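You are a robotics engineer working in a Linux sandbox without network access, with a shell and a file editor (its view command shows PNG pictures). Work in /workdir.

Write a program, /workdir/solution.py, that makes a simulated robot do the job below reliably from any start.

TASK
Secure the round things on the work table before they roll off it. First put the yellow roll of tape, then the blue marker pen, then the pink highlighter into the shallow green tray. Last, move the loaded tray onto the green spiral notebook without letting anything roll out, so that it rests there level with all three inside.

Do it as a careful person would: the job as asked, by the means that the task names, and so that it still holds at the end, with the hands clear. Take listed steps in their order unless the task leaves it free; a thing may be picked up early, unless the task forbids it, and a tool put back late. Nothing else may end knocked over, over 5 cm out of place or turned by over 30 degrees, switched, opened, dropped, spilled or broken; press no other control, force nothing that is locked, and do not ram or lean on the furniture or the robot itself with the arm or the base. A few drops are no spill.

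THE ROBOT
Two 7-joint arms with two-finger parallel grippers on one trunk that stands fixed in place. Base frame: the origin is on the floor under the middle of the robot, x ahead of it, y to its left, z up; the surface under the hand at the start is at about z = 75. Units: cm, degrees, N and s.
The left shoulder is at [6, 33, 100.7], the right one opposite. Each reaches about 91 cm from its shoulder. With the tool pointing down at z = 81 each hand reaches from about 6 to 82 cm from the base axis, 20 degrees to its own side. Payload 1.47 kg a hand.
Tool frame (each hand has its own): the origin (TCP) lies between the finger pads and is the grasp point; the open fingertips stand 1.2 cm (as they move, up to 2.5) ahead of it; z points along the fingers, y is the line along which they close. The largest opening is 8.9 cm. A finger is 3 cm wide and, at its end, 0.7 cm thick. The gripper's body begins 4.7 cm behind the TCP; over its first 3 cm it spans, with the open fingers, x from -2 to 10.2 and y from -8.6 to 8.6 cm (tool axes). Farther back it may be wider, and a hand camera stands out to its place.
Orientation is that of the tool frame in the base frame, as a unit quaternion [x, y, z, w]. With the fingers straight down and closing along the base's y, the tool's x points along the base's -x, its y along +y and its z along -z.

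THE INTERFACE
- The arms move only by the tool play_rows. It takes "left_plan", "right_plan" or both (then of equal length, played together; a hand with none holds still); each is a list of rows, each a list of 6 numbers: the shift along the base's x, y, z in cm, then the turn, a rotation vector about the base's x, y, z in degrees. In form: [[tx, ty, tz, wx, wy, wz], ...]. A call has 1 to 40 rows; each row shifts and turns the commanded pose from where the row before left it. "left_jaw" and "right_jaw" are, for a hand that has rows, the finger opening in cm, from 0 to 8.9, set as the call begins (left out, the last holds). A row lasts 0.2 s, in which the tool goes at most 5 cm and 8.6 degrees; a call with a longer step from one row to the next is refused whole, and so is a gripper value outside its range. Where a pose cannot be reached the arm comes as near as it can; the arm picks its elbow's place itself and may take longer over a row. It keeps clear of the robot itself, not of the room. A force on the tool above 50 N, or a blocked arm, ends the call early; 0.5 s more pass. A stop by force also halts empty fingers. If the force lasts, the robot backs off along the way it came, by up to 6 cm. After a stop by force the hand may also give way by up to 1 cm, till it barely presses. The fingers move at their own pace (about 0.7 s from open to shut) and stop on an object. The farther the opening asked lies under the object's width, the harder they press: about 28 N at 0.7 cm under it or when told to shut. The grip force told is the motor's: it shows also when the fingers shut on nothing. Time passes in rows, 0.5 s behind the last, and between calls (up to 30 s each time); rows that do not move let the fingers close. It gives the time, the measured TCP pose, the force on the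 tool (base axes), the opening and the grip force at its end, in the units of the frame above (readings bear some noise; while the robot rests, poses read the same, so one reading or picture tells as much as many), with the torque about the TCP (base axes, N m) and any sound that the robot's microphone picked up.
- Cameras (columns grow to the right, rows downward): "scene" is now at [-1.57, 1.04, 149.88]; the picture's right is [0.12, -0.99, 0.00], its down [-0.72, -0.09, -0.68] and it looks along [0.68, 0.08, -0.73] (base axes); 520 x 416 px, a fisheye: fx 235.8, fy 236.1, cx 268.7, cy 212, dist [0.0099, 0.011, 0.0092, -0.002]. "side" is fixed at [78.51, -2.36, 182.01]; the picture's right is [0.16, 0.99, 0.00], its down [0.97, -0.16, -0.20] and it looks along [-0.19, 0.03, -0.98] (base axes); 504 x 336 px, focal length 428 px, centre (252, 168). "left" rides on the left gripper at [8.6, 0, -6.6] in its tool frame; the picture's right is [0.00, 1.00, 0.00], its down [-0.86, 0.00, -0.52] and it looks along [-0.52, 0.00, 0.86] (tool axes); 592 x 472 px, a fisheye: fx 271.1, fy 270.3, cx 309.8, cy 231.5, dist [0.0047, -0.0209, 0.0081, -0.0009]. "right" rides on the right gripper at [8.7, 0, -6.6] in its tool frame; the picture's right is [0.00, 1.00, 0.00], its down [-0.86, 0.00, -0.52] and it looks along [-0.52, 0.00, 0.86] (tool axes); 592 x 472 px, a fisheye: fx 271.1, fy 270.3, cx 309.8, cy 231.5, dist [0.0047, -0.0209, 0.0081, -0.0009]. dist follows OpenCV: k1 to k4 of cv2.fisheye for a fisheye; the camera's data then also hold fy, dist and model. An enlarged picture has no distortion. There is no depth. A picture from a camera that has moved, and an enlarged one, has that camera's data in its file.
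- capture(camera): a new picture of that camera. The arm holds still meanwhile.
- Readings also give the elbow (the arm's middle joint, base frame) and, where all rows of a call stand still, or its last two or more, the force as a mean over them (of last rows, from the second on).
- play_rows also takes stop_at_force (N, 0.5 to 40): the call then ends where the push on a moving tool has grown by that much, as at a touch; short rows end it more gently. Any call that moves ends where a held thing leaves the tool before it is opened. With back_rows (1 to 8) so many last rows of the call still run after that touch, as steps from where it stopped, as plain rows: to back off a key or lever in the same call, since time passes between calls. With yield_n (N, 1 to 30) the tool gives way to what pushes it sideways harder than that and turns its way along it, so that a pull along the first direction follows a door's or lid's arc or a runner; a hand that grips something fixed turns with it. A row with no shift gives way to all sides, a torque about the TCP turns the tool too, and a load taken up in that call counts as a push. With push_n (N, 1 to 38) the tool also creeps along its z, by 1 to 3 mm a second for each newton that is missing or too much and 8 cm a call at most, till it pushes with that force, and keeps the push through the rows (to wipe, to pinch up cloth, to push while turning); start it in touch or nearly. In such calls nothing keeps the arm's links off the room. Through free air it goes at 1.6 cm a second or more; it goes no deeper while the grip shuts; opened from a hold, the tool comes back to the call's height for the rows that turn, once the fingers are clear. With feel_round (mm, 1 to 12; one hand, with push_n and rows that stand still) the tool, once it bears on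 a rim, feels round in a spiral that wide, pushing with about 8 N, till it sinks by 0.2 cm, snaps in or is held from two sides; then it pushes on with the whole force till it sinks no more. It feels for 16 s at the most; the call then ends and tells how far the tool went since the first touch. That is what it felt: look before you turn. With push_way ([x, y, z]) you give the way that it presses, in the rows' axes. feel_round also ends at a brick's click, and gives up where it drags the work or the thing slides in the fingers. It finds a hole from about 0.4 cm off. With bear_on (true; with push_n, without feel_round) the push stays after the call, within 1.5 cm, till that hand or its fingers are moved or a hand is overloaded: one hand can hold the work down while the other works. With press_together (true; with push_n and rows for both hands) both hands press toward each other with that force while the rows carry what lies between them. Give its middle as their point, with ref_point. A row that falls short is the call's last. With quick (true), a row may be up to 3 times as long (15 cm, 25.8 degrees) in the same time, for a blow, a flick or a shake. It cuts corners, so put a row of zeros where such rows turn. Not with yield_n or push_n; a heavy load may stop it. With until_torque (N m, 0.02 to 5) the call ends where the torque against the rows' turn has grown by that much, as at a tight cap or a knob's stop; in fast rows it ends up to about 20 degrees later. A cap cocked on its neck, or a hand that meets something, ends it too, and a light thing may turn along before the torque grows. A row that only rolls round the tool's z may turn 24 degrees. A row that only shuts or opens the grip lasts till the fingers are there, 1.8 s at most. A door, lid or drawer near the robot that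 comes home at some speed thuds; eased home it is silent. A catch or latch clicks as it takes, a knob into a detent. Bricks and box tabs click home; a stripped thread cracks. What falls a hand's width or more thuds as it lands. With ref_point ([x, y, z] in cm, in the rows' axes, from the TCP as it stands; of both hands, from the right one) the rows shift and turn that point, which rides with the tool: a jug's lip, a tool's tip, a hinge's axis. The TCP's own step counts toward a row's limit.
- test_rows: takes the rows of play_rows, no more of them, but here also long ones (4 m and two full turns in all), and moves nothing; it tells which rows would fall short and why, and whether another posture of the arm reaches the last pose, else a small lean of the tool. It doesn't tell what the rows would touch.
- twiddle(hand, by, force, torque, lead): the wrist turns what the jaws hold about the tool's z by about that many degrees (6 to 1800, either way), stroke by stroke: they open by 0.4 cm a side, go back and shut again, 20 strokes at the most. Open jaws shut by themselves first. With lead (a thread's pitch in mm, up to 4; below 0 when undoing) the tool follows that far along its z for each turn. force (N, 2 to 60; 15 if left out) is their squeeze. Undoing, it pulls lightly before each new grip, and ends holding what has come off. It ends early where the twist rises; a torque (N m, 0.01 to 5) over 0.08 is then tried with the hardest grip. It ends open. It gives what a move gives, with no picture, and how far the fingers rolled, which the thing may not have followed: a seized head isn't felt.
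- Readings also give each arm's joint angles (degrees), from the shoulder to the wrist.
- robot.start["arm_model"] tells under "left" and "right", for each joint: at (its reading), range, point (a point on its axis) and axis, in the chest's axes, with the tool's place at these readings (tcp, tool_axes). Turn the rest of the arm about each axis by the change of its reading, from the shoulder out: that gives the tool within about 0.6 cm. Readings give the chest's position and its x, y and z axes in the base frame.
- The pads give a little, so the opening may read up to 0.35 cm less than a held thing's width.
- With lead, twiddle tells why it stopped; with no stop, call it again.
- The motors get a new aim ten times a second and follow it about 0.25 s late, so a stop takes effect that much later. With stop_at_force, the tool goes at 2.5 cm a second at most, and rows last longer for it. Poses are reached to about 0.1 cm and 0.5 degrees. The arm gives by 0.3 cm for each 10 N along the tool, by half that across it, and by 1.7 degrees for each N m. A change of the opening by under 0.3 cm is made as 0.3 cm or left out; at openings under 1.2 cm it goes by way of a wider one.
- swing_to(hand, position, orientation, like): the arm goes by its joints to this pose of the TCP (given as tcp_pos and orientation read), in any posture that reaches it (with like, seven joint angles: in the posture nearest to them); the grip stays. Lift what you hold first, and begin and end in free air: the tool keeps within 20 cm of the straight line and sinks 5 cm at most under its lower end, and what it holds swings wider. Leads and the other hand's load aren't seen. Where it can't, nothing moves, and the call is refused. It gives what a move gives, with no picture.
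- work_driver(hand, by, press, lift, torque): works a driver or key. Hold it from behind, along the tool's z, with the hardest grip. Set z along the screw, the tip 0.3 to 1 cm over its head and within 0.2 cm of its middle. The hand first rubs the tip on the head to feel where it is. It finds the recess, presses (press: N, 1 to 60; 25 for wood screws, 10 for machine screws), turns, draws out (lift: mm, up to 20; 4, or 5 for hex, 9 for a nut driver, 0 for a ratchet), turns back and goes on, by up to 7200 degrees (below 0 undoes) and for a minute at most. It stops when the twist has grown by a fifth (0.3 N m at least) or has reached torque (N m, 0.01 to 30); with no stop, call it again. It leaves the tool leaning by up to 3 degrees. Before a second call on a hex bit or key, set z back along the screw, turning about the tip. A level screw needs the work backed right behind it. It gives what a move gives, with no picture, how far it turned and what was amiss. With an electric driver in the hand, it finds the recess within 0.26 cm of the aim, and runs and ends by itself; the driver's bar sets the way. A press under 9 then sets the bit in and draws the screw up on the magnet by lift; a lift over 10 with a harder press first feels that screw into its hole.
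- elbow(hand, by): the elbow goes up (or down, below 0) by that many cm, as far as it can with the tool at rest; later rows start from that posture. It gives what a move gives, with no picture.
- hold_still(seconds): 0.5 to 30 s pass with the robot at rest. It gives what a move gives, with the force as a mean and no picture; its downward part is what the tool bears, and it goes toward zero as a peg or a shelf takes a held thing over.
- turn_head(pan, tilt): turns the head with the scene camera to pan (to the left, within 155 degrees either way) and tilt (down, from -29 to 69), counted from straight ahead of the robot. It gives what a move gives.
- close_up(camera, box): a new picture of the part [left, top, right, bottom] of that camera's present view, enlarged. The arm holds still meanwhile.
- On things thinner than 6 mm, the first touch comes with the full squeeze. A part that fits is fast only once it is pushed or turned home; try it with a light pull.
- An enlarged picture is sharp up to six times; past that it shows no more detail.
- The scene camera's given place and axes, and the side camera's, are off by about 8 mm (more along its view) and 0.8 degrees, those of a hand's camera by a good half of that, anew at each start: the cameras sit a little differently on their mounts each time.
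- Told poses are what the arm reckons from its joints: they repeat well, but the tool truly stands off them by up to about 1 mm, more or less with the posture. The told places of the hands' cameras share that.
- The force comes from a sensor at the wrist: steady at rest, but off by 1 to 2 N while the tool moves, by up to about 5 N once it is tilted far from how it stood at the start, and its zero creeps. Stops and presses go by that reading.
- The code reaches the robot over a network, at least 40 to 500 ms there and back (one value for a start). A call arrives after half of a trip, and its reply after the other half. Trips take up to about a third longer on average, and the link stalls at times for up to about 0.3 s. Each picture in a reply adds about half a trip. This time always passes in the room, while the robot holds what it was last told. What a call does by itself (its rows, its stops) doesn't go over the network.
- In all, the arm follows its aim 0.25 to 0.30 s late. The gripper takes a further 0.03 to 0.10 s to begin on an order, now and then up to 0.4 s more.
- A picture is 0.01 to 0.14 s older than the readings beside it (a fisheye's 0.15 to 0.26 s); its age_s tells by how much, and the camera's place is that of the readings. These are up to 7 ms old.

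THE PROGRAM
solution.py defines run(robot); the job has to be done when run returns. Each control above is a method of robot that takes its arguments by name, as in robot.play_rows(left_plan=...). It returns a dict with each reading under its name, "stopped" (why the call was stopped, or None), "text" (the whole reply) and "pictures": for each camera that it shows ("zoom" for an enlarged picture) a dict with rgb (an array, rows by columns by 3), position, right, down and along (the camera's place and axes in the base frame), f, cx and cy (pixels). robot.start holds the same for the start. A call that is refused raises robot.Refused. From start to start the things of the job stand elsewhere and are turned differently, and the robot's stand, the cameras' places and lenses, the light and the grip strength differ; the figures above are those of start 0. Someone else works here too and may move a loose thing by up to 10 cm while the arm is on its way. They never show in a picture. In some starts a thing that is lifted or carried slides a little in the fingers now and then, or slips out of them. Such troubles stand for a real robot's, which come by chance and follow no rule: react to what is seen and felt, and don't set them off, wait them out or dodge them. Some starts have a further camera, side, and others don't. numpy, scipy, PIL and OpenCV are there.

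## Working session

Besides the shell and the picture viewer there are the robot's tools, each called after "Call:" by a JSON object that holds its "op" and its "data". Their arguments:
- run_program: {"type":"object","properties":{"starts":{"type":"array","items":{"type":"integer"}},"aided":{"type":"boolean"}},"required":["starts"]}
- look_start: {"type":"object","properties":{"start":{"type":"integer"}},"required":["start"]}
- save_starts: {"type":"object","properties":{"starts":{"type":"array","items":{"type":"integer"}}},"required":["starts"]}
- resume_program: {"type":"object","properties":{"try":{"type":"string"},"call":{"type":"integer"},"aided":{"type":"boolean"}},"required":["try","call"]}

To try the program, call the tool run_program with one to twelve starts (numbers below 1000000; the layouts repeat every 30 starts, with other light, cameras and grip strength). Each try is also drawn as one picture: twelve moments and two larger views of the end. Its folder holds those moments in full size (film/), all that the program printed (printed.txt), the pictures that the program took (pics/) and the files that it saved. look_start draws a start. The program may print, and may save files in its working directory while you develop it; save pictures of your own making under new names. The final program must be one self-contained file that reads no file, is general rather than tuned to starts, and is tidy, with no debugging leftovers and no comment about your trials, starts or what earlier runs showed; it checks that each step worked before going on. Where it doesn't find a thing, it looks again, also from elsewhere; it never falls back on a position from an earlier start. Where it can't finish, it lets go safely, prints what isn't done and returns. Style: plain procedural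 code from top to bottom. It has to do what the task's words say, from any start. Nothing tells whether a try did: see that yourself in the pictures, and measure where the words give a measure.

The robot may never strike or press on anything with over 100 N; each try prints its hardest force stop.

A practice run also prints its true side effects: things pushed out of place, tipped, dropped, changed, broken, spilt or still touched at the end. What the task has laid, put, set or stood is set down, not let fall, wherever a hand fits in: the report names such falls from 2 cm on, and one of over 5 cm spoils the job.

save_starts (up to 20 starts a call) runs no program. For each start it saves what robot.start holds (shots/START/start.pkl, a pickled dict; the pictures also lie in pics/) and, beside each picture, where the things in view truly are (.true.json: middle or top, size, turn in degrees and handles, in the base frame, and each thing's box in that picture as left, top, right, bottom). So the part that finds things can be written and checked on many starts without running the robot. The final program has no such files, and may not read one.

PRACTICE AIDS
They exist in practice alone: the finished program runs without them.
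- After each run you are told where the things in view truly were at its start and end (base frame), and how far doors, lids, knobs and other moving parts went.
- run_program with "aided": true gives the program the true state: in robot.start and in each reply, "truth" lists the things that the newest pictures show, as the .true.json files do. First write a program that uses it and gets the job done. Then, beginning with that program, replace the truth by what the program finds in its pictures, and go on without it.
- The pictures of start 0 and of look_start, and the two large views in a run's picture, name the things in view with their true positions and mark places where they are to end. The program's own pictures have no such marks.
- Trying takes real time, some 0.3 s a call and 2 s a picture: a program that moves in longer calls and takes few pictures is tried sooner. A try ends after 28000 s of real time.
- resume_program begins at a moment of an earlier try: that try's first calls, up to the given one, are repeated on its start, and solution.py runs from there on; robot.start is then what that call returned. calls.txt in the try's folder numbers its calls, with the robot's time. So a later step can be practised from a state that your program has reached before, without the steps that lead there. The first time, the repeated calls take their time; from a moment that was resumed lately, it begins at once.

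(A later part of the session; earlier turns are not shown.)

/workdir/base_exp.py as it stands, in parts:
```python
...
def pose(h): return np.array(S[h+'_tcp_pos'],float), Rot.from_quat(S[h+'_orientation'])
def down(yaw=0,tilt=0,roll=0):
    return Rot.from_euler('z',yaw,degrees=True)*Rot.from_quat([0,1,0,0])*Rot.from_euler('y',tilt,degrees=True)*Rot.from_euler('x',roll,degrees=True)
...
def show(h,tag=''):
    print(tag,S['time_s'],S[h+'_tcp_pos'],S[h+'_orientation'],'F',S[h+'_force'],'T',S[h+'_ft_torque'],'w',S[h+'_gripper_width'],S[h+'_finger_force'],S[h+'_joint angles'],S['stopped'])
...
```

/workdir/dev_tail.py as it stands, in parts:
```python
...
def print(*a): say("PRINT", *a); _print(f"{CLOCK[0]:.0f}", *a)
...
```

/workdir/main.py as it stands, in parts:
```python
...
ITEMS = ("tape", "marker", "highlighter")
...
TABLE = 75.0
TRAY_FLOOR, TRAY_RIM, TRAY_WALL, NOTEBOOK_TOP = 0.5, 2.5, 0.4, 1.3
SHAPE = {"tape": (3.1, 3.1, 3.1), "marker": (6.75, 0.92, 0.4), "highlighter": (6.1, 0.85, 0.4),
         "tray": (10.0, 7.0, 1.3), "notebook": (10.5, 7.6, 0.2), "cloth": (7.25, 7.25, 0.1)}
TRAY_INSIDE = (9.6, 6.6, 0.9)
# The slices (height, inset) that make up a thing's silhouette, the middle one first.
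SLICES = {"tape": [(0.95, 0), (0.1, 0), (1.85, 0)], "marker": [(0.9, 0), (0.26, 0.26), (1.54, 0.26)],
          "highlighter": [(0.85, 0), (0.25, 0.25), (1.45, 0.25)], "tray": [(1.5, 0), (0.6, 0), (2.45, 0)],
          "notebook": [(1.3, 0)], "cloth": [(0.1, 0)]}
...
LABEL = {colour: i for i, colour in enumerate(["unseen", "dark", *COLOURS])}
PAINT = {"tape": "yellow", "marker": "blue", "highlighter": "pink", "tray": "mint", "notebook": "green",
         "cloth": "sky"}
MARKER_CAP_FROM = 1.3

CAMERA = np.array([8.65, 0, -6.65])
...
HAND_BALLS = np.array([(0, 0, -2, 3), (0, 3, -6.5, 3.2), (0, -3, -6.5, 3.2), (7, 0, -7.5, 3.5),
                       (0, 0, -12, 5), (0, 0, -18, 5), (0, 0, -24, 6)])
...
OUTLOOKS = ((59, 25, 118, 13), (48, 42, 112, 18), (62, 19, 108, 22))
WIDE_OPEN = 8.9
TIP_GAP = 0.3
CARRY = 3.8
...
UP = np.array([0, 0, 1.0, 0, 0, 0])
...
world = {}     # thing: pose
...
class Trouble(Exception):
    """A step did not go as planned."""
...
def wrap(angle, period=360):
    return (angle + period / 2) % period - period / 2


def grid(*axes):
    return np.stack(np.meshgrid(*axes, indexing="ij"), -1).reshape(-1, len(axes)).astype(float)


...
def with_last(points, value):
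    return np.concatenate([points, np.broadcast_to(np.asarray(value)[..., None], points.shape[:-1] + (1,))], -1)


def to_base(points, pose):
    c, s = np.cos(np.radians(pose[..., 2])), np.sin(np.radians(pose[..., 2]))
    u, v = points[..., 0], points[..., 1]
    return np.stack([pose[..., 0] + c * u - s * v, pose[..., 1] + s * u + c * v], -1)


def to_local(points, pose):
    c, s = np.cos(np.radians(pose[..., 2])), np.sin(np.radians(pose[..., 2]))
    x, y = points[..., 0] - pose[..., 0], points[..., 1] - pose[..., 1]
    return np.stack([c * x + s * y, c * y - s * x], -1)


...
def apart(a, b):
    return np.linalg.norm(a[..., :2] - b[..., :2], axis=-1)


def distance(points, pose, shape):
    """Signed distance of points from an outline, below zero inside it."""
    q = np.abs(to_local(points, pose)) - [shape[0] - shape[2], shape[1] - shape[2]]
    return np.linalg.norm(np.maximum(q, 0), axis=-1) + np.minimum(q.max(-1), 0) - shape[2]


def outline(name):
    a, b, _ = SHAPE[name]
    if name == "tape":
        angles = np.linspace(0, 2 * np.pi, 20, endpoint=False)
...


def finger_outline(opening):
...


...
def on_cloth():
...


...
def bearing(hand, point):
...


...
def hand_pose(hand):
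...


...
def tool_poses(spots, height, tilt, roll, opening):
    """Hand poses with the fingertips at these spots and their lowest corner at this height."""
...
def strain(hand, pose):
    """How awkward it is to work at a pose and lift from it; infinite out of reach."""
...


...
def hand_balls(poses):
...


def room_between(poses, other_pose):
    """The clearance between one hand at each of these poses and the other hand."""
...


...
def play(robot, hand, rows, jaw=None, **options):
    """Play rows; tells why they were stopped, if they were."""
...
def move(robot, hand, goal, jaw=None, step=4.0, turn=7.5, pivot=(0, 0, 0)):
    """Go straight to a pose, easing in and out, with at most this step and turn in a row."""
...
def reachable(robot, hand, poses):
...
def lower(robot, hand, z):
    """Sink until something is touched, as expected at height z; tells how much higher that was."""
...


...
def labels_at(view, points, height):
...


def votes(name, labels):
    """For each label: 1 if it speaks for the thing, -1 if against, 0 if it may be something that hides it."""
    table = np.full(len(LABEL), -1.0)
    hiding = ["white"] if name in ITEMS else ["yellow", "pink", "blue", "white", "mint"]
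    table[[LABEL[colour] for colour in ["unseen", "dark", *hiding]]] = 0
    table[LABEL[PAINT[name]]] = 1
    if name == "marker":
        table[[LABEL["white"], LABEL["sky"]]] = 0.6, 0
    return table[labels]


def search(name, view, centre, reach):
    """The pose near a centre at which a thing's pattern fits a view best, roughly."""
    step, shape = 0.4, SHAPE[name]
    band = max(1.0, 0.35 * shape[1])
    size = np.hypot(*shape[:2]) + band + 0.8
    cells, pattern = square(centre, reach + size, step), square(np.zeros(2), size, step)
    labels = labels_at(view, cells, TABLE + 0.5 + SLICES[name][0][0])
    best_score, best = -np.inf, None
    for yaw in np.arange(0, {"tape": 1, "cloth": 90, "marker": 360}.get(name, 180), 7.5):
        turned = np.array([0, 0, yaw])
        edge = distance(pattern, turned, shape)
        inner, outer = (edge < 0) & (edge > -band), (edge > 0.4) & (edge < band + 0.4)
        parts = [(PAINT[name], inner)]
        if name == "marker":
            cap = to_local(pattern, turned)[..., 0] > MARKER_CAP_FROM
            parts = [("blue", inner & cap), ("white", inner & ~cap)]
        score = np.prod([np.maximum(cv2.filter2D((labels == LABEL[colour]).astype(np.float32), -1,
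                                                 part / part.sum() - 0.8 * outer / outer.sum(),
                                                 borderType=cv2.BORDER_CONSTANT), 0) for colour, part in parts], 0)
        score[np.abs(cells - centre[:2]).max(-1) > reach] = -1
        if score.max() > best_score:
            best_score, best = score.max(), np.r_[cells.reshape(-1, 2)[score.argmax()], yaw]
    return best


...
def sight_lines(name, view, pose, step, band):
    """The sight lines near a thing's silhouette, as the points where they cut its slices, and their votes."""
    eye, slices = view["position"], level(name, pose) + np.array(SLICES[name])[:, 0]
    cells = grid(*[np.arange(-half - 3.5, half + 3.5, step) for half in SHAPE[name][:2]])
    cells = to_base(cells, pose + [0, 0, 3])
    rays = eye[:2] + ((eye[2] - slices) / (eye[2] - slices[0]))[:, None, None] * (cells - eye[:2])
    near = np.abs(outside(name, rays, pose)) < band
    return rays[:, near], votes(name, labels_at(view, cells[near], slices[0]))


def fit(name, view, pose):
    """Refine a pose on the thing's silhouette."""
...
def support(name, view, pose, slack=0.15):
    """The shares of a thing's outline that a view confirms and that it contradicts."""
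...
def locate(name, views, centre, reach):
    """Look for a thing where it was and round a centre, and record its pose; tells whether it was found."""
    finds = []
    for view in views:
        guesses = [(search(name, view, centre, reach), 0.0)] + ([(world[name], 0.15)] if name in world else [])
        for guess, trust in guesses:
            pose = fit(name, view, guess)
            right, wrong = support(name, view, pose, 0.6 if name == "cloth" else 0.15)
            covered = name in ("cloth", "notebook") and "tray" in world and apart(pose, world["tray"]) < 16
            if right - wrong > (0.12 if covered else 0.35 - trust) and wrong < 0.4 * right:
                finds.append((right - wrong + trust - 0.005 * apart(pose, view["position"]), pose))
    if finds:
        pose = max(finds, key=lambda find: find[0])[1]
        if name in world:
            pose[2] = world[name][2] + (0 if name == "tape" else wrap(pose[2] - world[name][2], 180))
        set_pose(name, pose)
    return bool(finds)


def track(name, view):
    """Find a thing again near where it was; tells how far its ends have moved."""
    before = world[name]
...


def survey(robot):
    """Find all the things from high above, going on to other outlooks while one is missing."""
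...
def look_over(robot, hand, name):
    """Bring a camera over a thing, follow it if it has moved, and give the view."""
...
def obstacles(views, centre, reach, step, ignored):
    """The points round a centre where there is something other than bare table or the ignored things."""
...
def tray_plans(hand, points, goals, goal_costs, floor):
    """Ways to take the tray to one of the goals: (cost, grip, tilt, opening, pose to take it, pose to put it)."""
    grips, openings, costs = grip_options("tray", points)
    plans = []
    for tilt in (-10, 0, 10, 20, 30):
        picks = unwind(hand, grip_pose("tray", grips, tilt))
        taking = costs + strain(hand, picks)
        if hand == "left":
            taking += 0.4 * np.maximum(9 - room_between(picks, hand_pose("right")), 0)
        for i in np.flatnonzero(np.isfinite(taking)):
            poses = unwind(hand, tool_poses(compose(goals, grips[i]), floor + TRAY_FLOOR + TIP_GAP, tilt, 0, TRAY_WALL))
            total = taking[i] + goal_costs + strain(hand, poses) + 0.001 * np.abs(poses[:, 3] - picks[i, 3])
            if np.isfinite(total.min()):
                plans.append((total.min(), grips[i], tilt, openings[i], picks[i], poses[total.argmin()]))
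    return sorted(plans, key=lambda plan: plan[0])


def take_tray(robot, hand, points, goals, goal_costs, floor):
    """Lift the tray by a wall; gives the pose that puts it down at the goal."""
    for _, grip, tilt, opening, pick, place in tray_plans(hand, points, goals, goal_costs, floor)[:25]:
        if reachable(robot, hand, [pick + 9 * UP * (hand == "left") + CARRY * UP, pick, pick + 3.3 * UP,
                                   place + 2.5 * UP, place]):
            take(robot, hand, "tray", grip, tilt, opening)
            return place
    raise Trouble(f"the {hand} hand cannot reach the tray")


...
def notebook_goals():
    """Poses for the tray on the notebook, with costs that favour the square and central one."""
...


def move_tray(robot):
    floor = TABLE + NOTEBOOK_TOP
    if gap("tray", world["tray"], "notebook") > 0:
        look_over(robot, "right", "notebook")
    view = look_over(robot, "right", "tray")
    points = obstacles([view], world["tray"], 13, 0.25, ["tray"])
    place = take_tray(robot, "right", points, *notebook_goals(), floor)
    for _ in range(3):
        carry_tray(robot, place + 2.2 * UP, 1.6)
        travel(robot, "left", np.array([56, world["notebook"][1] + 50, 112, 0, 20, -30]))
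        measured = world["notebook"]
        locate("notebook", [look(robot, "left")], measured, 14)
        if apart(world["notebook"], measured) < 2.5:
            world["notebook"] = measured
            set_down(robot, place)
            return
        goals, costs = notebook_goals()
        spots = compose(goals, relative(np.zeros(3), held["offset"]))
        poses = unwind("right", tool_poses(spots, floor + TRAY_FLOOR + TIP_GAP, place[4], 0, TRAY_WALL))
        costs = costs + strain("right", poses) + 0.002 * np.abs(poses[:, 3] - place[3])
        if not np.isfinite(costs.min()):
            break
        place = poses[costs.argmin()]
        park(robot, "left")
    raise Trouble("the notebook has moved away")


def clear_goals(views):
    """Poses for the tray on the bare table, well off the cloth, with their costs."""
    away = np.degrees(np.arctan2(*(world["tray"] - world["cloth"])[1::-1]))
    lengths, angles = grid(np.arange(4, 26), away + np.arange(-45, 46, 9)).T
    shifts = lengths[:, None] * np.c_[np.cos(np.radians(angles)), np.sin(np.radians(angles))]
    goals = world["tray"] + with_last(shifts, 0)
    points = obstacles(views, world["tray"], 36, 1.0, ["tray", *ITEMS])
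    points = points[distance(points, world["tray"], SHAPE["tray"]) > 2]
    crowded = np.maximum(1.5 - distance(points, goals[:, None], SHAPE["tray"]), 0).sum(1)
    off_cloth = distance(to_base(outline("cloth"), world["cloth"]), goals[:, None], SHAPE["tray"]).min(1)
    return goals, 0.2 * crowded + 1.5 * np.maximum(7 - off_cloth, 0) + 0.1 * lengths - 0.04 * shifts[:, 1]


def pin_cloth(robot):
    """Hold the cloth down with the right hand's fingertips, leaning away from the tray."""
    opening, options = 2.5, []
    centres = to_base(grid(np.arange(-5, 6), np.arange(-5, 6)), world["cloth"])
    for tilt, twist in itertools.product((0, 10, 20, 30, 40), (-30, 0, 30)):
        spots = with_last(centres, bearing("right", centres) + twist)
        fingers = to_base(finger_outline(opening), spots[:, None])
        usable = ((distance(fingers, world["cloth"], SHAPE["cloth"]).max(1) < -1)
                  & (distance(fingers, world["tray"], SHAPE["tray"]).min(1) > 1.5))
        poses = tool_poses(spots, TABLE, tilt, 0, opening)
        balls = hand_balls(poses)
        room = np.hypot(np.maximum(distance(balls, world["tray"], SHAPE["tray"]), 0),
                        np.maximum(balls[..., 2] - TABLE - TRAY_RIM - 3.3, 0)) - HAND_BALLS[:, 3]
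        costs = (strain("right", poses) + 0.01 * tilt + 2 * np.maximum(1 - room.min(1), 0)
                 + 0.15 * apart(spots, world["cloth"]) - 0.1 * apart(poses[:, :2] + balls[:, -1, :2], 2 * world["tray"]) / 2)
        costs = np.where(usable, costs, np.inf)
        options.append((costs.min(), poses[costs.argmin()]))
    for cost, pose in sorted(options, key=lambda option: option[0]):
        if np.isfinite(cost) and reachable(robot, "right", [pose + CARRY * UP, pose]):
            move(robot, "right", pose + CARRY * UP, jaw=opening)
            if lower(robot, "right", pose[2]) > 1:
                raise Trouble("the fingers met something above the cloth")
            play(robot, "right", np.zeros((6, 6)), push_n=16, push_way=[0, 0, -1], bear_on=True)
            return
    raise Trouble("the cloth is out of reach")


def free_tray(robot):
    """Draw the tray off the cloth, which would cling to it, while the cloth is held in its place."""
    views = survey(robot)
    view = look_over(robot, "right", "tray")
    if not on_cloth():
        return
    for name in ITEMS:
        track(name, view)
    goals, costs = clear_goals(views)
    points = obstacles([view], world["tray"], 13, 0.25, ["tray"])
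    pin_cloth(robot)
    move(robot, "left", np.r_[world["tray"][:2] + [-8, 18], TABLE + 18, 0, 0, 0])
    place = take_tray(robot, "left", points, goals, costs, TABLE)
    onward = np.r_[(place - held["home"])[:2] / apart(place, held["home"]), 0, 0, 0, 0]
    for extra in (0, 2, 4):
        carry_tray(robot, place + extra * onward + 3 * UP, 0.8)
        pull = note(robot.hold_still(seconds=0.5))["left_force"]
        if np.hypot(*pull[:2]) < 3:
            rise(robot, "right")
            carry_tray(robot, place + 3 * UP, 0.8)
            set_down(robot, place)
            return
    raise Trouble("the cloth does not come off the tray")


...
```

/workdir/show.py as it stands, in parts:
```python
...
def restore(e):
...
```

```bash
cd /workdir && grep -v "locate \(tape\|marker\|highl\|noteb\)" runs/014_start5/detail.txt | cut -c1-170 | sed -n 28,100p; echo ...;  grep -v "locate \(tape\|marker\|highl\|noteb\)" runs/014_start5/detail.txt | cut -c1-170 | tail -42; echo; sed -n 18,50p runs/014_start24/detail.txt | cut -c1-150; python3 show.py 014_start24 7 8 10
```

```text
104   support marker [ 69.67 -14.59 171.33] [0.41 0.  ]
111   lower right 0.06 [ 69.81 -14.68  78.35  -8.03   0.47  -0.2 ] 1.64
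119 view 10 look_over tray right
119   locate tray True [ 70.67 -11.66 161.78] err [-0.03 -0.16 -0.22]
119 PUT_ITEM highlighter
124 view 11 look_over highlighter right
124 TAKE right highlighter [0. 0. 0.] 10 3.5
127 view 12 take highlighter right
134   lower right 0.11 [ 54.87 -30.92  77.76   8.77  10.14   0.14] 3.51
143 STOPPED stopped in row 9 (right hand): the held thing left the tool; the commanded pose is now the measured 
143 PRINT Looking again: the highlighter slipped out of the fingers.
150 SURVEY
155 view 13 survey  left
155 view 14 survey  right
155   locate tray True [ 70.74 -11.54 162.04] err [ 0.04 -0.04  0.04]
155   locate cloth True [81.73 -8.82 14.33] err 
167 view 15 look_over tray right
167   locate tray True [ 70.68 -11.64 161.74] err [-0.02 -0.14 -0.26]
167 PUT_ITEM highlighter
171 view 16 look_over highlighter right
171 TAKE right highlighter [0. 0. 0.] 10 3.5
174 view 17 take highlighter right
181   lower right 0.15 [ 64.11 -20.98  77.8    8.04  10.11  -0.14] 3.47
189 view 18 put_item highlighter right
189   support tray [ 70.68 -11.64 161.74] [0.57 0.  ]
189   support highlighter [ 74.14 -10.82  11.69] [0.43 0.  ]
195   lower right 0.09 [ 73.68 -10.89  78.6   11.41  10.15   0.02] 1.56
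203 view 19 look_over tray right
203   locate tray True [ 70.72 -11.63 161.89] err [ 0.02 -0.13 -0.11]
203 FREE_TRAY
203 SURVEY
210 view 20 survey  left
210 view 21 survey  right
210   locate tray True [ 70.76 -11.55 162.1 ] err [ 0.06 -0.05  0.1 ]
210   locate cloth True [81.7  -8.84 14.56] err 
220 view 22 look_over tray right
220   locate tray True [ 70.73 -11.66 161.86] err [ 0.03 -0.16 -0.14]
230   lower right 0.27 [82.51 -4.73 78.16 20.37 29.89 -0.07] 2.46
236   unreachable left [ 65.55 -17.12  78.66 -18.14  30.     0.  ] [ 51.79 -23.07  78.66 -18.14  30.     0.  ]
236   unreachable left [ 66.5  -17.43  78.66 -18.14  30.     0.  ] [ 52.74 -23.38  78.66 -18.14  30.     0.  ]
236   unreachable left [ 64.6  -16.81  78.66 -18.14  30.     0.  ] [ 50.84 -22.76  78.66 -18.14  30.     0.  ]
236   unreachable left [ 67.45 -17.74  78.66 -18.14  30.     0.  ] [ 53.69 -23.69  78.66 -18.14  30.     0.  ]
236   unreachable left [ 63.65 -16.49  78.66 -18.14  30.     0.  ] [ 49.88 -22.45  78.66 -18.14  30.     0.  ]
236   unreachable left [ 68.4  -18.05  78.66 -18.14  30.     0.  ] [ 54.64 -24.    78.66 -18.14  30.     0.  ]
236   unreachable left [ 64.97 -16.93  78.6  -18.14  20.     0.  ] [ 51.2  -22.88  78.6  -18.14  20.     0.  ]
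236   unreachable left [ 65.92 -17.24  78.6  -18.14  20.     0.  ] [ 52.15 -23.19  78.6  -18.14  20.     0.  ]
236   unreachable left [ 64.02 -16.61  78.6  -18.14  20.     0.  ] [ 50.25 -22.57  78.6  -18.14  20.     0.  ]
236   unreachable left [ 62.7  -16.18  78.66 -18.14  30.     0.  ] [ 48.93 -22.14  78.66 -18.14  30.     0.  ]
236   unreachable left [ 63.07 -16.3   78.6  -18.14  20.     0.  ] [ 49.3  -22.26  78.6  -18.14  20.     0.  ]
236   unreachable left [ 62.12 -15.99  78.6  -18.14  20.     0.  ] [ 48.35 -21.94  78.6  -18.14  20.     0.  ]
236   unreachable left [ 69.35 -18.36  78.66 -18.14  30.     0.  ] [ 55.59 -24.32  78.66 -18.14  30.     0.  ]
236   unreachable left [ 61.75 -15.87  78.66 -18.14  30.     0.  ] [ 47.98 -21.82  78.66 -18.14  30.     0.  ]
236   unreachable left [ 61.17 -15.68  78.6  -18.14  20.     0.  ] [ 47.4  -21.63  78.6  -18.14  20.     0.  ]
236   unreachable left [ 60.8  -15.56  78.66 -18.14  30.     0.  ] [ 47.03 -21.51  78.66 -18.14  30.     0.  ]
236   unreachable left [ 62.51 -16.12  78.46 -18.14  10.     0.  ] [ 48.74 -22.07  78.46 -18.14  10.     0.  ]
236   unreachable left [ 67.89  -3.57  78.66 -18.14  30.     0.  ] [ 54.12  -9.52  78.66 -18.14  30.     0.  ]
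236   unreachable left [ 68.84  -3.88  78.66 -18.14  30.     0.  ] [ 55.07  -9.83  78.66 -18.14  30.     0.  ]
236   unreachable left [ 61.56 -15.81  78.46 -18.14  10.     0.  ] [ 47.79 -21.76  78.46 -18.14  10.     0.  ]
236   unreachable left [ 66.94  -3.26  78.66 -18.14  30.     0.  ] [ 53.17  -9.21  78.66 -18.14  30.     0.  ]
236   unreachable left [ 69.79  -4.19  78.66 -18.14  30.     0.  ] [ 56.02 -10.15  78.66 -18.14  30.     0.  ]
236   unreachable left [ 68.25  -3.69  78.6  -18.14  20.     0.  ] [ 54.49  -9.64  78.6  -18.14  20.     0.  ]
236   unreachable left [ 70.74  -4.5   78.66 -18.14  30.     0.  ] [ 56.97 -10.46  78.66 -18.14  30.     0.  ]
236   unreachable left [ 67.3   -3.38  78.6  -18.14  20.     0.  ] [ 53.54  -9.33  78.6  -18.14  20.     0.  ]
236 PRINT Looking again: the left hand cannot reach the tray.
250 SURVEY
256 view 23 survey  left
256 view 24 survey  right
256   locate tray True [ 71.08 -11.38 161.92] err [-0.02 -0.08 -0.08]
256   locate cloth True [82.05 -8.68 14.7 ] err 
267 view 25 look_over tray right
267   locate tray True [ 71.02 -11.5  161.7 ] err [-0.08 -0.2  -0.3 ]
267 FREE_TRAY
267 SURVEY
...
499   unreachable left [ 70.83  -3.64  78.66 -18.09  30.     0.  ] [ 55.9   -5.13  78.66 -18.09  30.     0.  ]
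499   unreachable left [ 67.03  -2.39  78.66 -18.09  30.     0.  ] [ 52.1   -3.89  78.66 -18.09  30.     0.  ]
499   unreachable left [ 71.78  -3.95  78.66 -18.09  30.     0.  ] [ 56.85  -5.44  78.66 -18.09  30.     0.  ]
499   unreachable left [ 68.34  -2.82  78.6  -18.09  20.     0.  ] [ 53.42  -4.32  78.6  -18.09  20.     0.  ]
499   unreachable left [ 69.29  -3.13  78.6  -18.09  20.     0.  ] [ 54.37  -4.63  78.6  -18.09  20.     0.  ]
499 PRINT Looking again: the left hand cannot reach the tray.
513 SURVEY
519 view 47 survey  left
519 view 48 survey  right
519   locate tray True [ 72.01 -10.86 162.02] err [ 0.01 -0.06  0.02]
519   locate cloth True [83.01 -8.07 15.67] err 
532 view 49 look_over tray right
532   locate tray True [ 72.01 -10.98 161.9 ] err [ 0.01 -0.18 -0.1 ]
532 FREE_TRAY
532 SURVEY
540 view 50 survey  left
540 view 51 survey  right
540   locate tray True [ 72.03 -10.84 162.05] err [ 0.03 -0.04  0.05]
540   locate cloth True [83.05 -8.05 15.54] err 
551 view 52 look_over tray right
551   locate tray True [ 71.98 -10.99 161.93] err [-0.02 -0.19 -0.07]
560   lower right 0.28 [ 85.86 -11.47  78.17  15.42  30.04  -0.21] 2.54
566 TAKE left tray [  3.   -6.8 180. ] 30 1.7999999999999998
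569 view 53 take tray left
569   locate tray True [ 72.07 -10.77 161.66] err [ 0.07  0.03 -0.34]
577   lower left -0.06 [ 70.17  -3.    78.35 -18.5   29.77   0.28] 1.76
601   lower left 0.4 [ 55.15  -4.78  79.06 -17.95  30.56  -0.23] 0.39
615 view 54 look_over tray right
615   locate tray True [ 56.69 -12.64 161.81] err [-0.11 -0.14 -0.19]
615 MOVE_TRAY
619 view 55 look_over notebook right
623 view 56 look_over tray right
623   locate tray True [ 56.71 -12.61 161.84] err [-0.09 -0.11 -0.16]
623 TAKE right tray [  1.    6.8 180. ] 30 1.7999999999999998
627 view 57 take tray right
627   locate tray True [ 56.8  -12.59 161.93] err [-0.   -0.09 -0.07]
634   lower right 0.01 [ 52.62 -18.33  78.42 -18.01  29.94  -0.07] 1.79
649 view 58 move_tray  left
654   lower right 0.01 [ 81.06 -39.26  79.97 -60.7   29.95   0.49] 0.39
666 view 59 look_over tray right
666   locate tray True [ 87.99 -38.03 119.3 ] err [-0.11 -0.23  0.3 ]
671 PRINT Done: the tray rests on the notebook with the tape, the marker and the highlighter in it.

34 view 4 take tape left
34   locate tape True [61.21 31.22  0.  ] err [-0.09  0.12  0.  ]
40   lower left -0.02 [61.26 31.28 76.52  0.23  0.23 -0.  ] 8.0
50 view 5 put_item tape left
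50   support tray [ 66.28  -9.22 170.9 ] [0.5  0.09]
50   support tape [61.83 -6.06 -9.18] [0.26 0.51]
56   lower left -0.17 [61.   -6.51 77.68 -8.95  0.21  0.25] 6.21
64 view 6 look_over tray left
64   locate tray True [ 65.86  -9.12 170.47] err [-0.34 -0.02 -0.53]
64   locate tape True [60.59 -6.42 -9.6 ] err [-0.41  0.08  0.  ]
64 PUT_ITEM marker
68 view 7 look_over marker left
68   locate marker True [ 41.68  29.06 128.54] err [-1.72  1.66 -0.46]
68 TAKE left marker [ -2.   0. 180.] 20 3.64
72 view 8 take marker left
72   locate marker True [ 39.96  31.45 128.43] err [-3.44  4.05 -0.57]
72 PRINT Looking again: the marker has moved.
76 SURVEY
81 view 9 survey  left
81 view 10 survey  right
81   locate notebook True [ 76.73 -31.95  34.05] err [-0.37  0.05  0.05]
81   locate tray True [ 66.32  -9.25 170.59] err [ 0.12 -0.15 -0.41]
81   locate tape True [60.61 -7.23 -9.49] err [-0.39 -0.73  0.  ]
81   locate marker True [ 41.05  29.88 126.42] err [-2.35  2.48 -2.58]
81   locate highlighter True [ 44.7    0.75 142.94] err [-0.3  -0.55 -0.06]
81   locate cloth True [76.62 -8.81 13.21] err 
91 view 11 look_over tray right
91   locate tray True [ 66.2   -9.21 170.45] err [ 0.   -0.11 -0.55]
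91   locate tape True [60.81 -6.6  -9.63] err [-0.19 -0.1   0.  ]
91 PUT_ITEM marker
98 view 12 look_over marker left
98   locate marker True [ 41.14  29.69 128.27] err [-2.26  2.29 -0.73]
98 TAKE left marker [ -3.   0. 180.] 20 3.64
```

View /workdir/v/show.png

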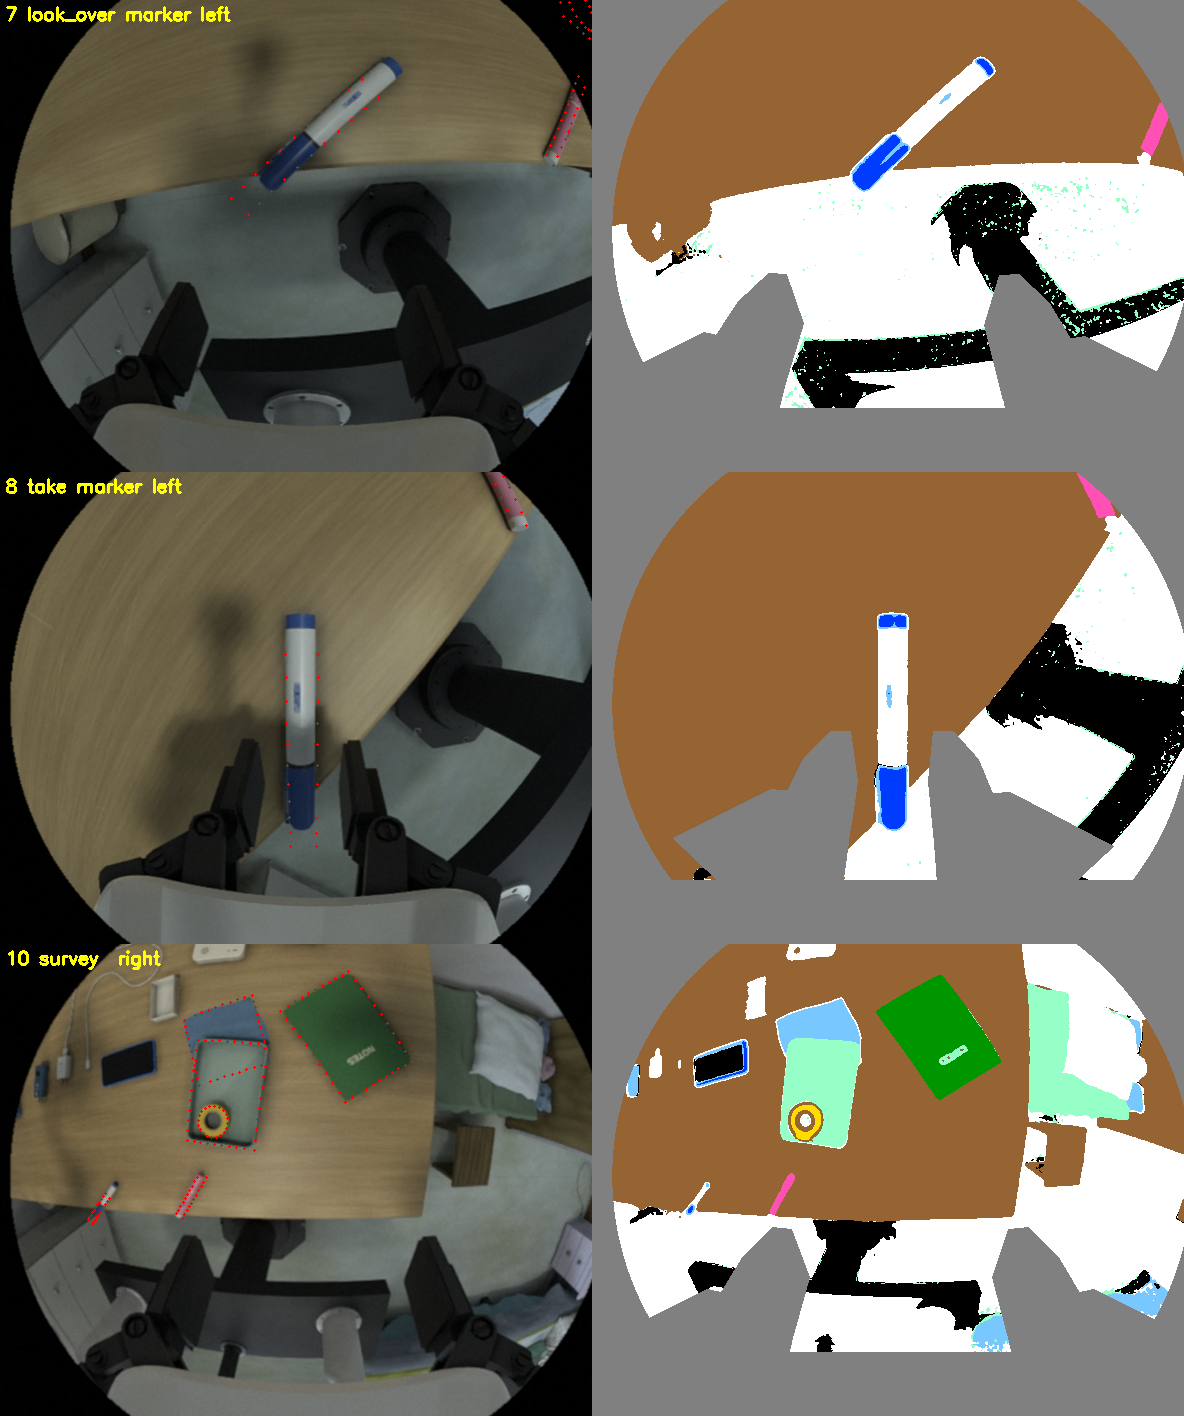

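```bash
cd /workdir && python3 - <<'EOF'
s=open('main.py').read()
def rep(a,b):
    global s
    assert s.count(a)==1,(s.count(a),a)
    s=s.replace(a,b)
rep('MARKER_CAP_FROM = 1.3\n','MARKER_BARREL = (-6.0, 1.9)  # the white stretch between the blue plug and the blue cap\n')
a=s.index('def votes(name, labels):'); b=s.index('def search(')
s=s[:a]+'''def on_barrel(points, pose):
    along = to_local(points, pose)[..., 0]
    return (along > MARKER_BARREL[0]) & (along < MARKER_BARREL[1])


def votes(name, labels, points, pose):
    """For each label: above 0 if it speaks for the thing, below 0 if against, 0 if it may be hiding it."""
    table = np.full(len(LABEL), -1.0)
    hiding = ["white"] if name in ITEMS else ["yellow", "pink", "blue", "white", "mint"]
    table[[LABEL[colour] for colour in ["unseen", "dark", *hiding]]] = 0
    table[LABEL[PAINT[name]]] = 1
    if name == "marker":
        table[LABEL["sky"]] = 0.2
        return np.where(labels == LABEL["white"], np.where(on_barrel(points, pose), 0.2, -0.2), table[labels])
    return table[labels]


'''+s[b:]
rep('''            cap = to_local(pattern, turned)[..., 0] > MARKER_CAP_FROM
            parts = [("blue", inner & cap), ("white", inner & ~cap)]
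''','''            parts = [("blue", inner & ~on_barrel(pattern, turned)), ("white", inner & on_barrel(pattern, turned))]
''')
rep('votes(name, labels_at(view, cells[near], slices[0]))','votes(name, labels_at(view, cells[near], slices[0]), cells[near], pose)')
rep('''        if name in world:
            pose[2] = world[name][2] + (0 if name == "tape" else wrap(pose[2] - world[name][2], 180))
''','''        if name in world:
            pose[2] = world[name][2] + wrap(pose[2] - world[name][2], SYMMETRY[name])
''')
rep('{"tape": 1, "cloth": 90, "marker": 360}.get(name, 180)','SYMMETRY[name]')
rep('TRAY_INSIDE = (9.6, 6.6, 0.9)\n','TRAY_INSIDE = (9.6, 6.6, 0.9)\n# The turn after which a thing looks the same again.\nSYMMETRY = {"tape": 1, "marker": 360, "highlighter": 180, "tray": 180, "notebook": 180, "cloth": 90}\n')
# joint pin and grip
rep('''        if hand == "left":
            taking += 0.4 * np.maximum(9 - room_between(picks, hand_pose("right")), 0)
''','')
rep('''def take_tray(robot, hand, points, goals, goal_costs, floor):
    """Lift the tray by a wall; gives the pose that puts it down at the goal."""
    for _, grip, tilt, opening, pick, place in tray_plans(hand, points, goals, goal_costs, floor)[:25]:
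        if reachable(robot, hand, [pick + 9 * UP * (hand == "left") + CARRY * UP, pick, pick + 3.3 * UP,
                                   place + 2.5 * UP, place]):
''','''def take_tray(robot, hand, plans):
    """Lift the tray by the first plan that the arm can follow; gives the pose that puts it down."""
    for _, grip, tilt, opening, pick, place in plans[:40]:
        if reachable(robot, hand, [pick + CARRY * UP, pick, pick + 3.3 * UP, place + 3 * UP, place]):
''')
rep('''take_tray(robot, "right", points, *notebook_goals(), floor)''','''take_tray(robot, "right", tray_plans("right", points, *notebook_goals(), floor))''')
a=s.index('def clear_goals(views):'); b=s.index('    onward = np.r_[')
s=s[:a]+'''def clear_goals(views):
    """Poses for the tray on the bare table, well off the cloth and out of the right arm's way, with their costs."""
    lengths, angles = grid(np.arange(4, 26), np.arange(90, 271, 9)).T
    shifts = lengths[:, None] * np.c_[np.cos(np.radians(angles)), np.sin(np.radians(angles))]
    goals = world["tray"] + with_last(shifts, 0)
    points = obstacles(views, world["tray"], 36, 1.0, ["tray", *ITEMS])
    points = points[distance(points, world["tray"], SHAPE["tray"]) > 2]
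    crowded = np.maximum(1.5 - distance(points, goals[:, None], SHAPE["tray"]), 0).sum(1)
    off_cloth = distance(to_base(outline("cloth"), world["cloth"]), goals[:, None], SHAPE["tray"]).min(1)
    rightward = np.maximum(2 - shifts[:, 1], 0)
    return goals, 0.2 * crowded + 1.5 * np.maximum(7 - off_cloth, 0) + 0.1 * lengths + 0.3 * rightward


def pin_options():
    """Poses in which the right hand's fingertips hold the cloth down, clear of the lifted tray, with their costs."""
    centres = to_base(grid(np.arange(-5, 6), np.arange(-5, 6)), world["cloth"])
    spots = np.concatenate([with_last(centres, bearing("right", centres) + twist) for twist in (-30, 0, 30)])
    fingers = to_base(finger_outline(PIN_OPENING), spots[:, None])
    spots = spots[(distance(fingers, world["cloth"], SHAPE["cloth"]).max(1) < -1)
                  & (distance(fingers, world["tray"], SHAPE["tray"]).min(1) > 1.5)]
    if not len(spots):
        raise Trouble("too little of the cloth lies free to hold it down")
    poses = np.concatenate([tool_poses(spots, TABLE, tilt, 0, PIN_OPENING) for tilt in (0, 10, 20, 30, 40)])
    balls = hand_balls(poses)
    room = np.hypot(np.maximum(distance(balls, world["tray"], SHAPE["tray"]), 0),
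                    np.maximum(balls[..., 2] - TABLE - TRAY_RIM - 3.3, 0)) - HAND_BALLS[:, 3]
    return poses, strain("right", poses) + 2 * np.maximum(1 - room.min(1), 0) + 0.15 * apart(poses, world["cloth"])


def closeness(pins, plan):
    """The cost of having the right hand at these poses while the left hand follows a plan for the tray."""
    pick, place = plan[-2:]
    room = np.min([room_between(pins, pose) for pose in (pick, pick + CARRY * UP, (pick + place) / 2 + 3 * UP)], 0)
    return 0.3 * np.maximum(9 - room, 0) + 2 * np.maximum(5 - room, 0)


def pin_cloth(robot, plans):
    """Hold the cloth down where that leaves the left hand room for one of its plans."""
    poses, costs = pin_options()
    costs = costs + np.min([plan[0] + closeness(poses, plan) for plan in plans], 0)
    for i in costs.argsort()[:20]:
        if np.isfinite(costs[i]) and reachable(robot, "right", [poses[i] + CARRY * UP, poses[i]]):
            move(robot, "right", poses[i] + CARRY * UP, jaw=PIN_OPENING)
            if lower(robot, "right", poses[i, 2]) > 1:
                raise Trouble("the fingers met something above the cloth")
            play(robot, "right", np.zeros((6, 6)), push_n=16, push_way=[0, 0, -1], bear_on=True)
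            return
    raise Trouble("the cloth is out of reach")


def free_tray(robot):
    """Draw the tray off the cloth, which would cling to it, while the cloth is held in its place."""
    views = survey(robot)
    view = look_over(robot, "right", "tray")
    if not on_cloth():
        return
    for name in ITEMS:
        track(name, view)
    plans = tray_plans("left", obstacles([view], world["tray"], 13, 0.25, ["tray"]), *clear_goals(views), TABLE)
    if not plans:
        raise Trouble("the left hand cannot reach the tray")
    pin_cloth(robot, plans)
    plans.sort(key=lambda plan: plan[0] + closeness(hand_pose("right"), plan))
    move(robot, "left", np.r_[world["tray"][:2] + [-8, 18], TABLE + 18, 0, 0, 0])
    place = take_tray(robot, "left", plans)
'''+s[b:]
rep('WIDE_OPEN = 8.9\n','WIDE_OPEN, PIN_OPENING = 8.9, 2.5\n')
open('main.py','w').write(s)
EOF
cat > regress.py <<'EOF'
import sys, glob, os, numpy as np, main as m, show, collections
np.set_printoptions(precision=2, suppress=True, linewidth=200)
names=sys.argv[1].split(','); runs=[os.path.basename(p) for pat in sys.argv[2:] for p in sorted(glob.glob('runs/'+pat))]
S=collections.defaultdict(list)
for run in runs:
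    if not os.path.exists(f'runs/{run}/log.pkl'): continue
    for i,e in enumerate(show.log(run)[:34]):
        tag=e['tag'].split()
        for name in names:
            if name not in e['truth'] or e['held']: continue
            if not (tag[0]=='survey' or name in tag or (tag[0]=='look_over' and 'tray' in tag and name in e['world'] and m.apart(e['world'][name],e['world']['tray'])<9)): continue
            v=show.restore(e); t=e['truth'][name]; T=np.array([*t['centre'][:2],t.get('yaw',0)+90*(name=='notebook')])
            d=m.apart(T,v['position'])
            if d>45: continue
            m.world.pop(name,None)
            ok=m.locate(name,[v],np.array([60,0]) if tag[0]=='survey' else T+[2,-3,0],62 if tag[0]=='survey' else 14)
            if not ok:
                g=m.search(name,v,T,14); p=m.fit(name,v,g); print(run,i,e['tag'],name,'NOT FOUND',T,g,p,np.array(m.support(name,v,p))); continue
            err=m.to_local(m.world[name],T); r,w=m.support(name,v,m.world[name])
            S[name,tag[0]].append([*np.abs(err),abs(m.wrap(m.world[name][2]-T[2],180))*(name!='tape'),r,w])
            if np.hypot(*err)>(1.3 if tag[0]=='survey' else 0.6) or w>0.3*r or r-w<0.42: print(run,i,e['tag'],name,'err',err,round(r,2),round(w,2))
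for k,a in S.items():
    a=np.array(a); print(k,len(a),'mean',a.mean(0),'max',a.max(0),'min r',a[:,3].min().round(2))
EOF
python3 regress.py marker '013_start3' '014_*'
```

```text
('marker', 'survey') 28 mean [0.12 0.37 0.51 0.88 0.02] max [0.52 1.   1.16 0.99 0.04] min r 0.7
('marker', 'look_over') 38 mean [0.07 0.17 0.53 0.96 0.02] max [0.22 0.36 1.19 0.98 0.03] min r 0.91
('marker', 'take') 6 mean [0.12 0.11 0.69 0.96 0.04] max [0.2  0.2  1.1  0.97 0.05] min r 0.95
```

```bash
cd /workdir && cat main.py dev_tail.py > solution.py && python3 regress.py tape,highlighter,tray,notebook '013_start3' '014_*'
```

```text
013_start3 0 survey  tray err [ 0.03 -0.54] 0.68 0.24
013_start3 19 look_over tray notebook NOT FOUND [ 65.5 -37.6 149. ] [ 51.5 -51.6   0. ] [ 46.15 -57.14   1.43] [0.   0.15]
013_start3 21 survey  notebook NOT FOUND [ 65.5 -37.6 149. ] [ 65.5 -38.4  45. ] [ 67.27 -37.42  22.09] [0.01 0.54]
013_start3 22 look_over tray notebook NOT FOUND [ 65.5 -37.6 149. ] [ 51.5 -51.6   0. ] [ 46.16 -56.83   0.51] [0.   0.14]
014_start0 15 survey  highlighter err [ 0.   -0.75] 0.39 0.0
014_start0 23 survey  highlighter NOT FOUND [56.4  5.4 29. ] [57.2  5.  30. ] [56.91  4.94 28.33] [0.26 0.  ]
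014_start0 24 survey  tray NOT FOUND [  52.4    5.9 -154. ] [52.   5.5 30. ] [51.88  5.88 27.74] [0.54 0.32]
014_start0 30 look_over tray notebook NOT FOUND [ 76.3 -36.3 105. ] [ 62.3 -50.3   0. ] [ 62.3  -55.43   5.62] [0.   0.23]
014_start24 22 survey  highlighter err [ 0.47 -0.16] 0.37 0.0
014_start24 30 look_over tray notebook NOT FOUND [ 77.1 -32.  214. ] [ 63.1 -46.    0. ] [ 60.16 -52.7   13.62] [0.   0.26]
014_start9 24 look_over tray notebook NOT FOUND [ 64.2 -36.9   5. ] [ 50.2 -50.9   0. ] [ 45.73 -52.12  -4.85] [0.  0.1]
('tape', 'survey') 28 mean [0.22 0.33 0.   0.92 0.06] max [0.59 0.88 0.   1.   0.2 ] min r 0.8
('tray', 'survey') 32 mean [0.17 0.33 0.42 0.85 0.08] max [0.38 0.99 1.04 0.96 0.24] min r 0.68
('highlighter', 'survey') 28 mean [0.29 0.24 0.39 0.65 0.01] max [0.71 0.75 0.84 0.97 0.03] min r 0.37
('notebook', 'survey') 16 mean [0.17 0.44 0.55 0.84 0.07] max [0.33 0.67 1.   0.88 0.13] min r 0.7
('tray', 'look_over') 43 mean [0.08 0.13 0.37 0.96 0.03] max [0.33 0.34 1.06 1.   0.09] min r 0.73
('tape', 'look_over') 43 mean [0.13 0.12 0.   0.89 0.04] max [0.39 0.25 0.   1.   0.1 ] min r 0.67
('tape', 'take') 5 mean [0.07 0.07 0.   0.97 0.  ] max [0.14 0.1  0.   1.   0.  ] min r 0.85
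('highlighter', 'look_over') 32 mean [0.2  0.13 0.38 0.87 0.  ] max [0.54 0.32 1.1  0.95 0.  ] min r 0.7
('highlighter', 'take') 6 mean [0.09 0.09 0.49 0.94 0.  ] max [0.32 0.15 0.86 0.96 0.  ] min r 0.84
('notebook', 'look_over') 5 mean [0.1  0.28 0.49 0.68 0.07] max [0.21 0.36 1.   0.72 0.11] min r 0.64
('tray', 'take') 8 mean [0.12 0.1  0.45 0.77 0.01] max [0.23 0.28 0.98 0.82 0.05] min r 0.73
```

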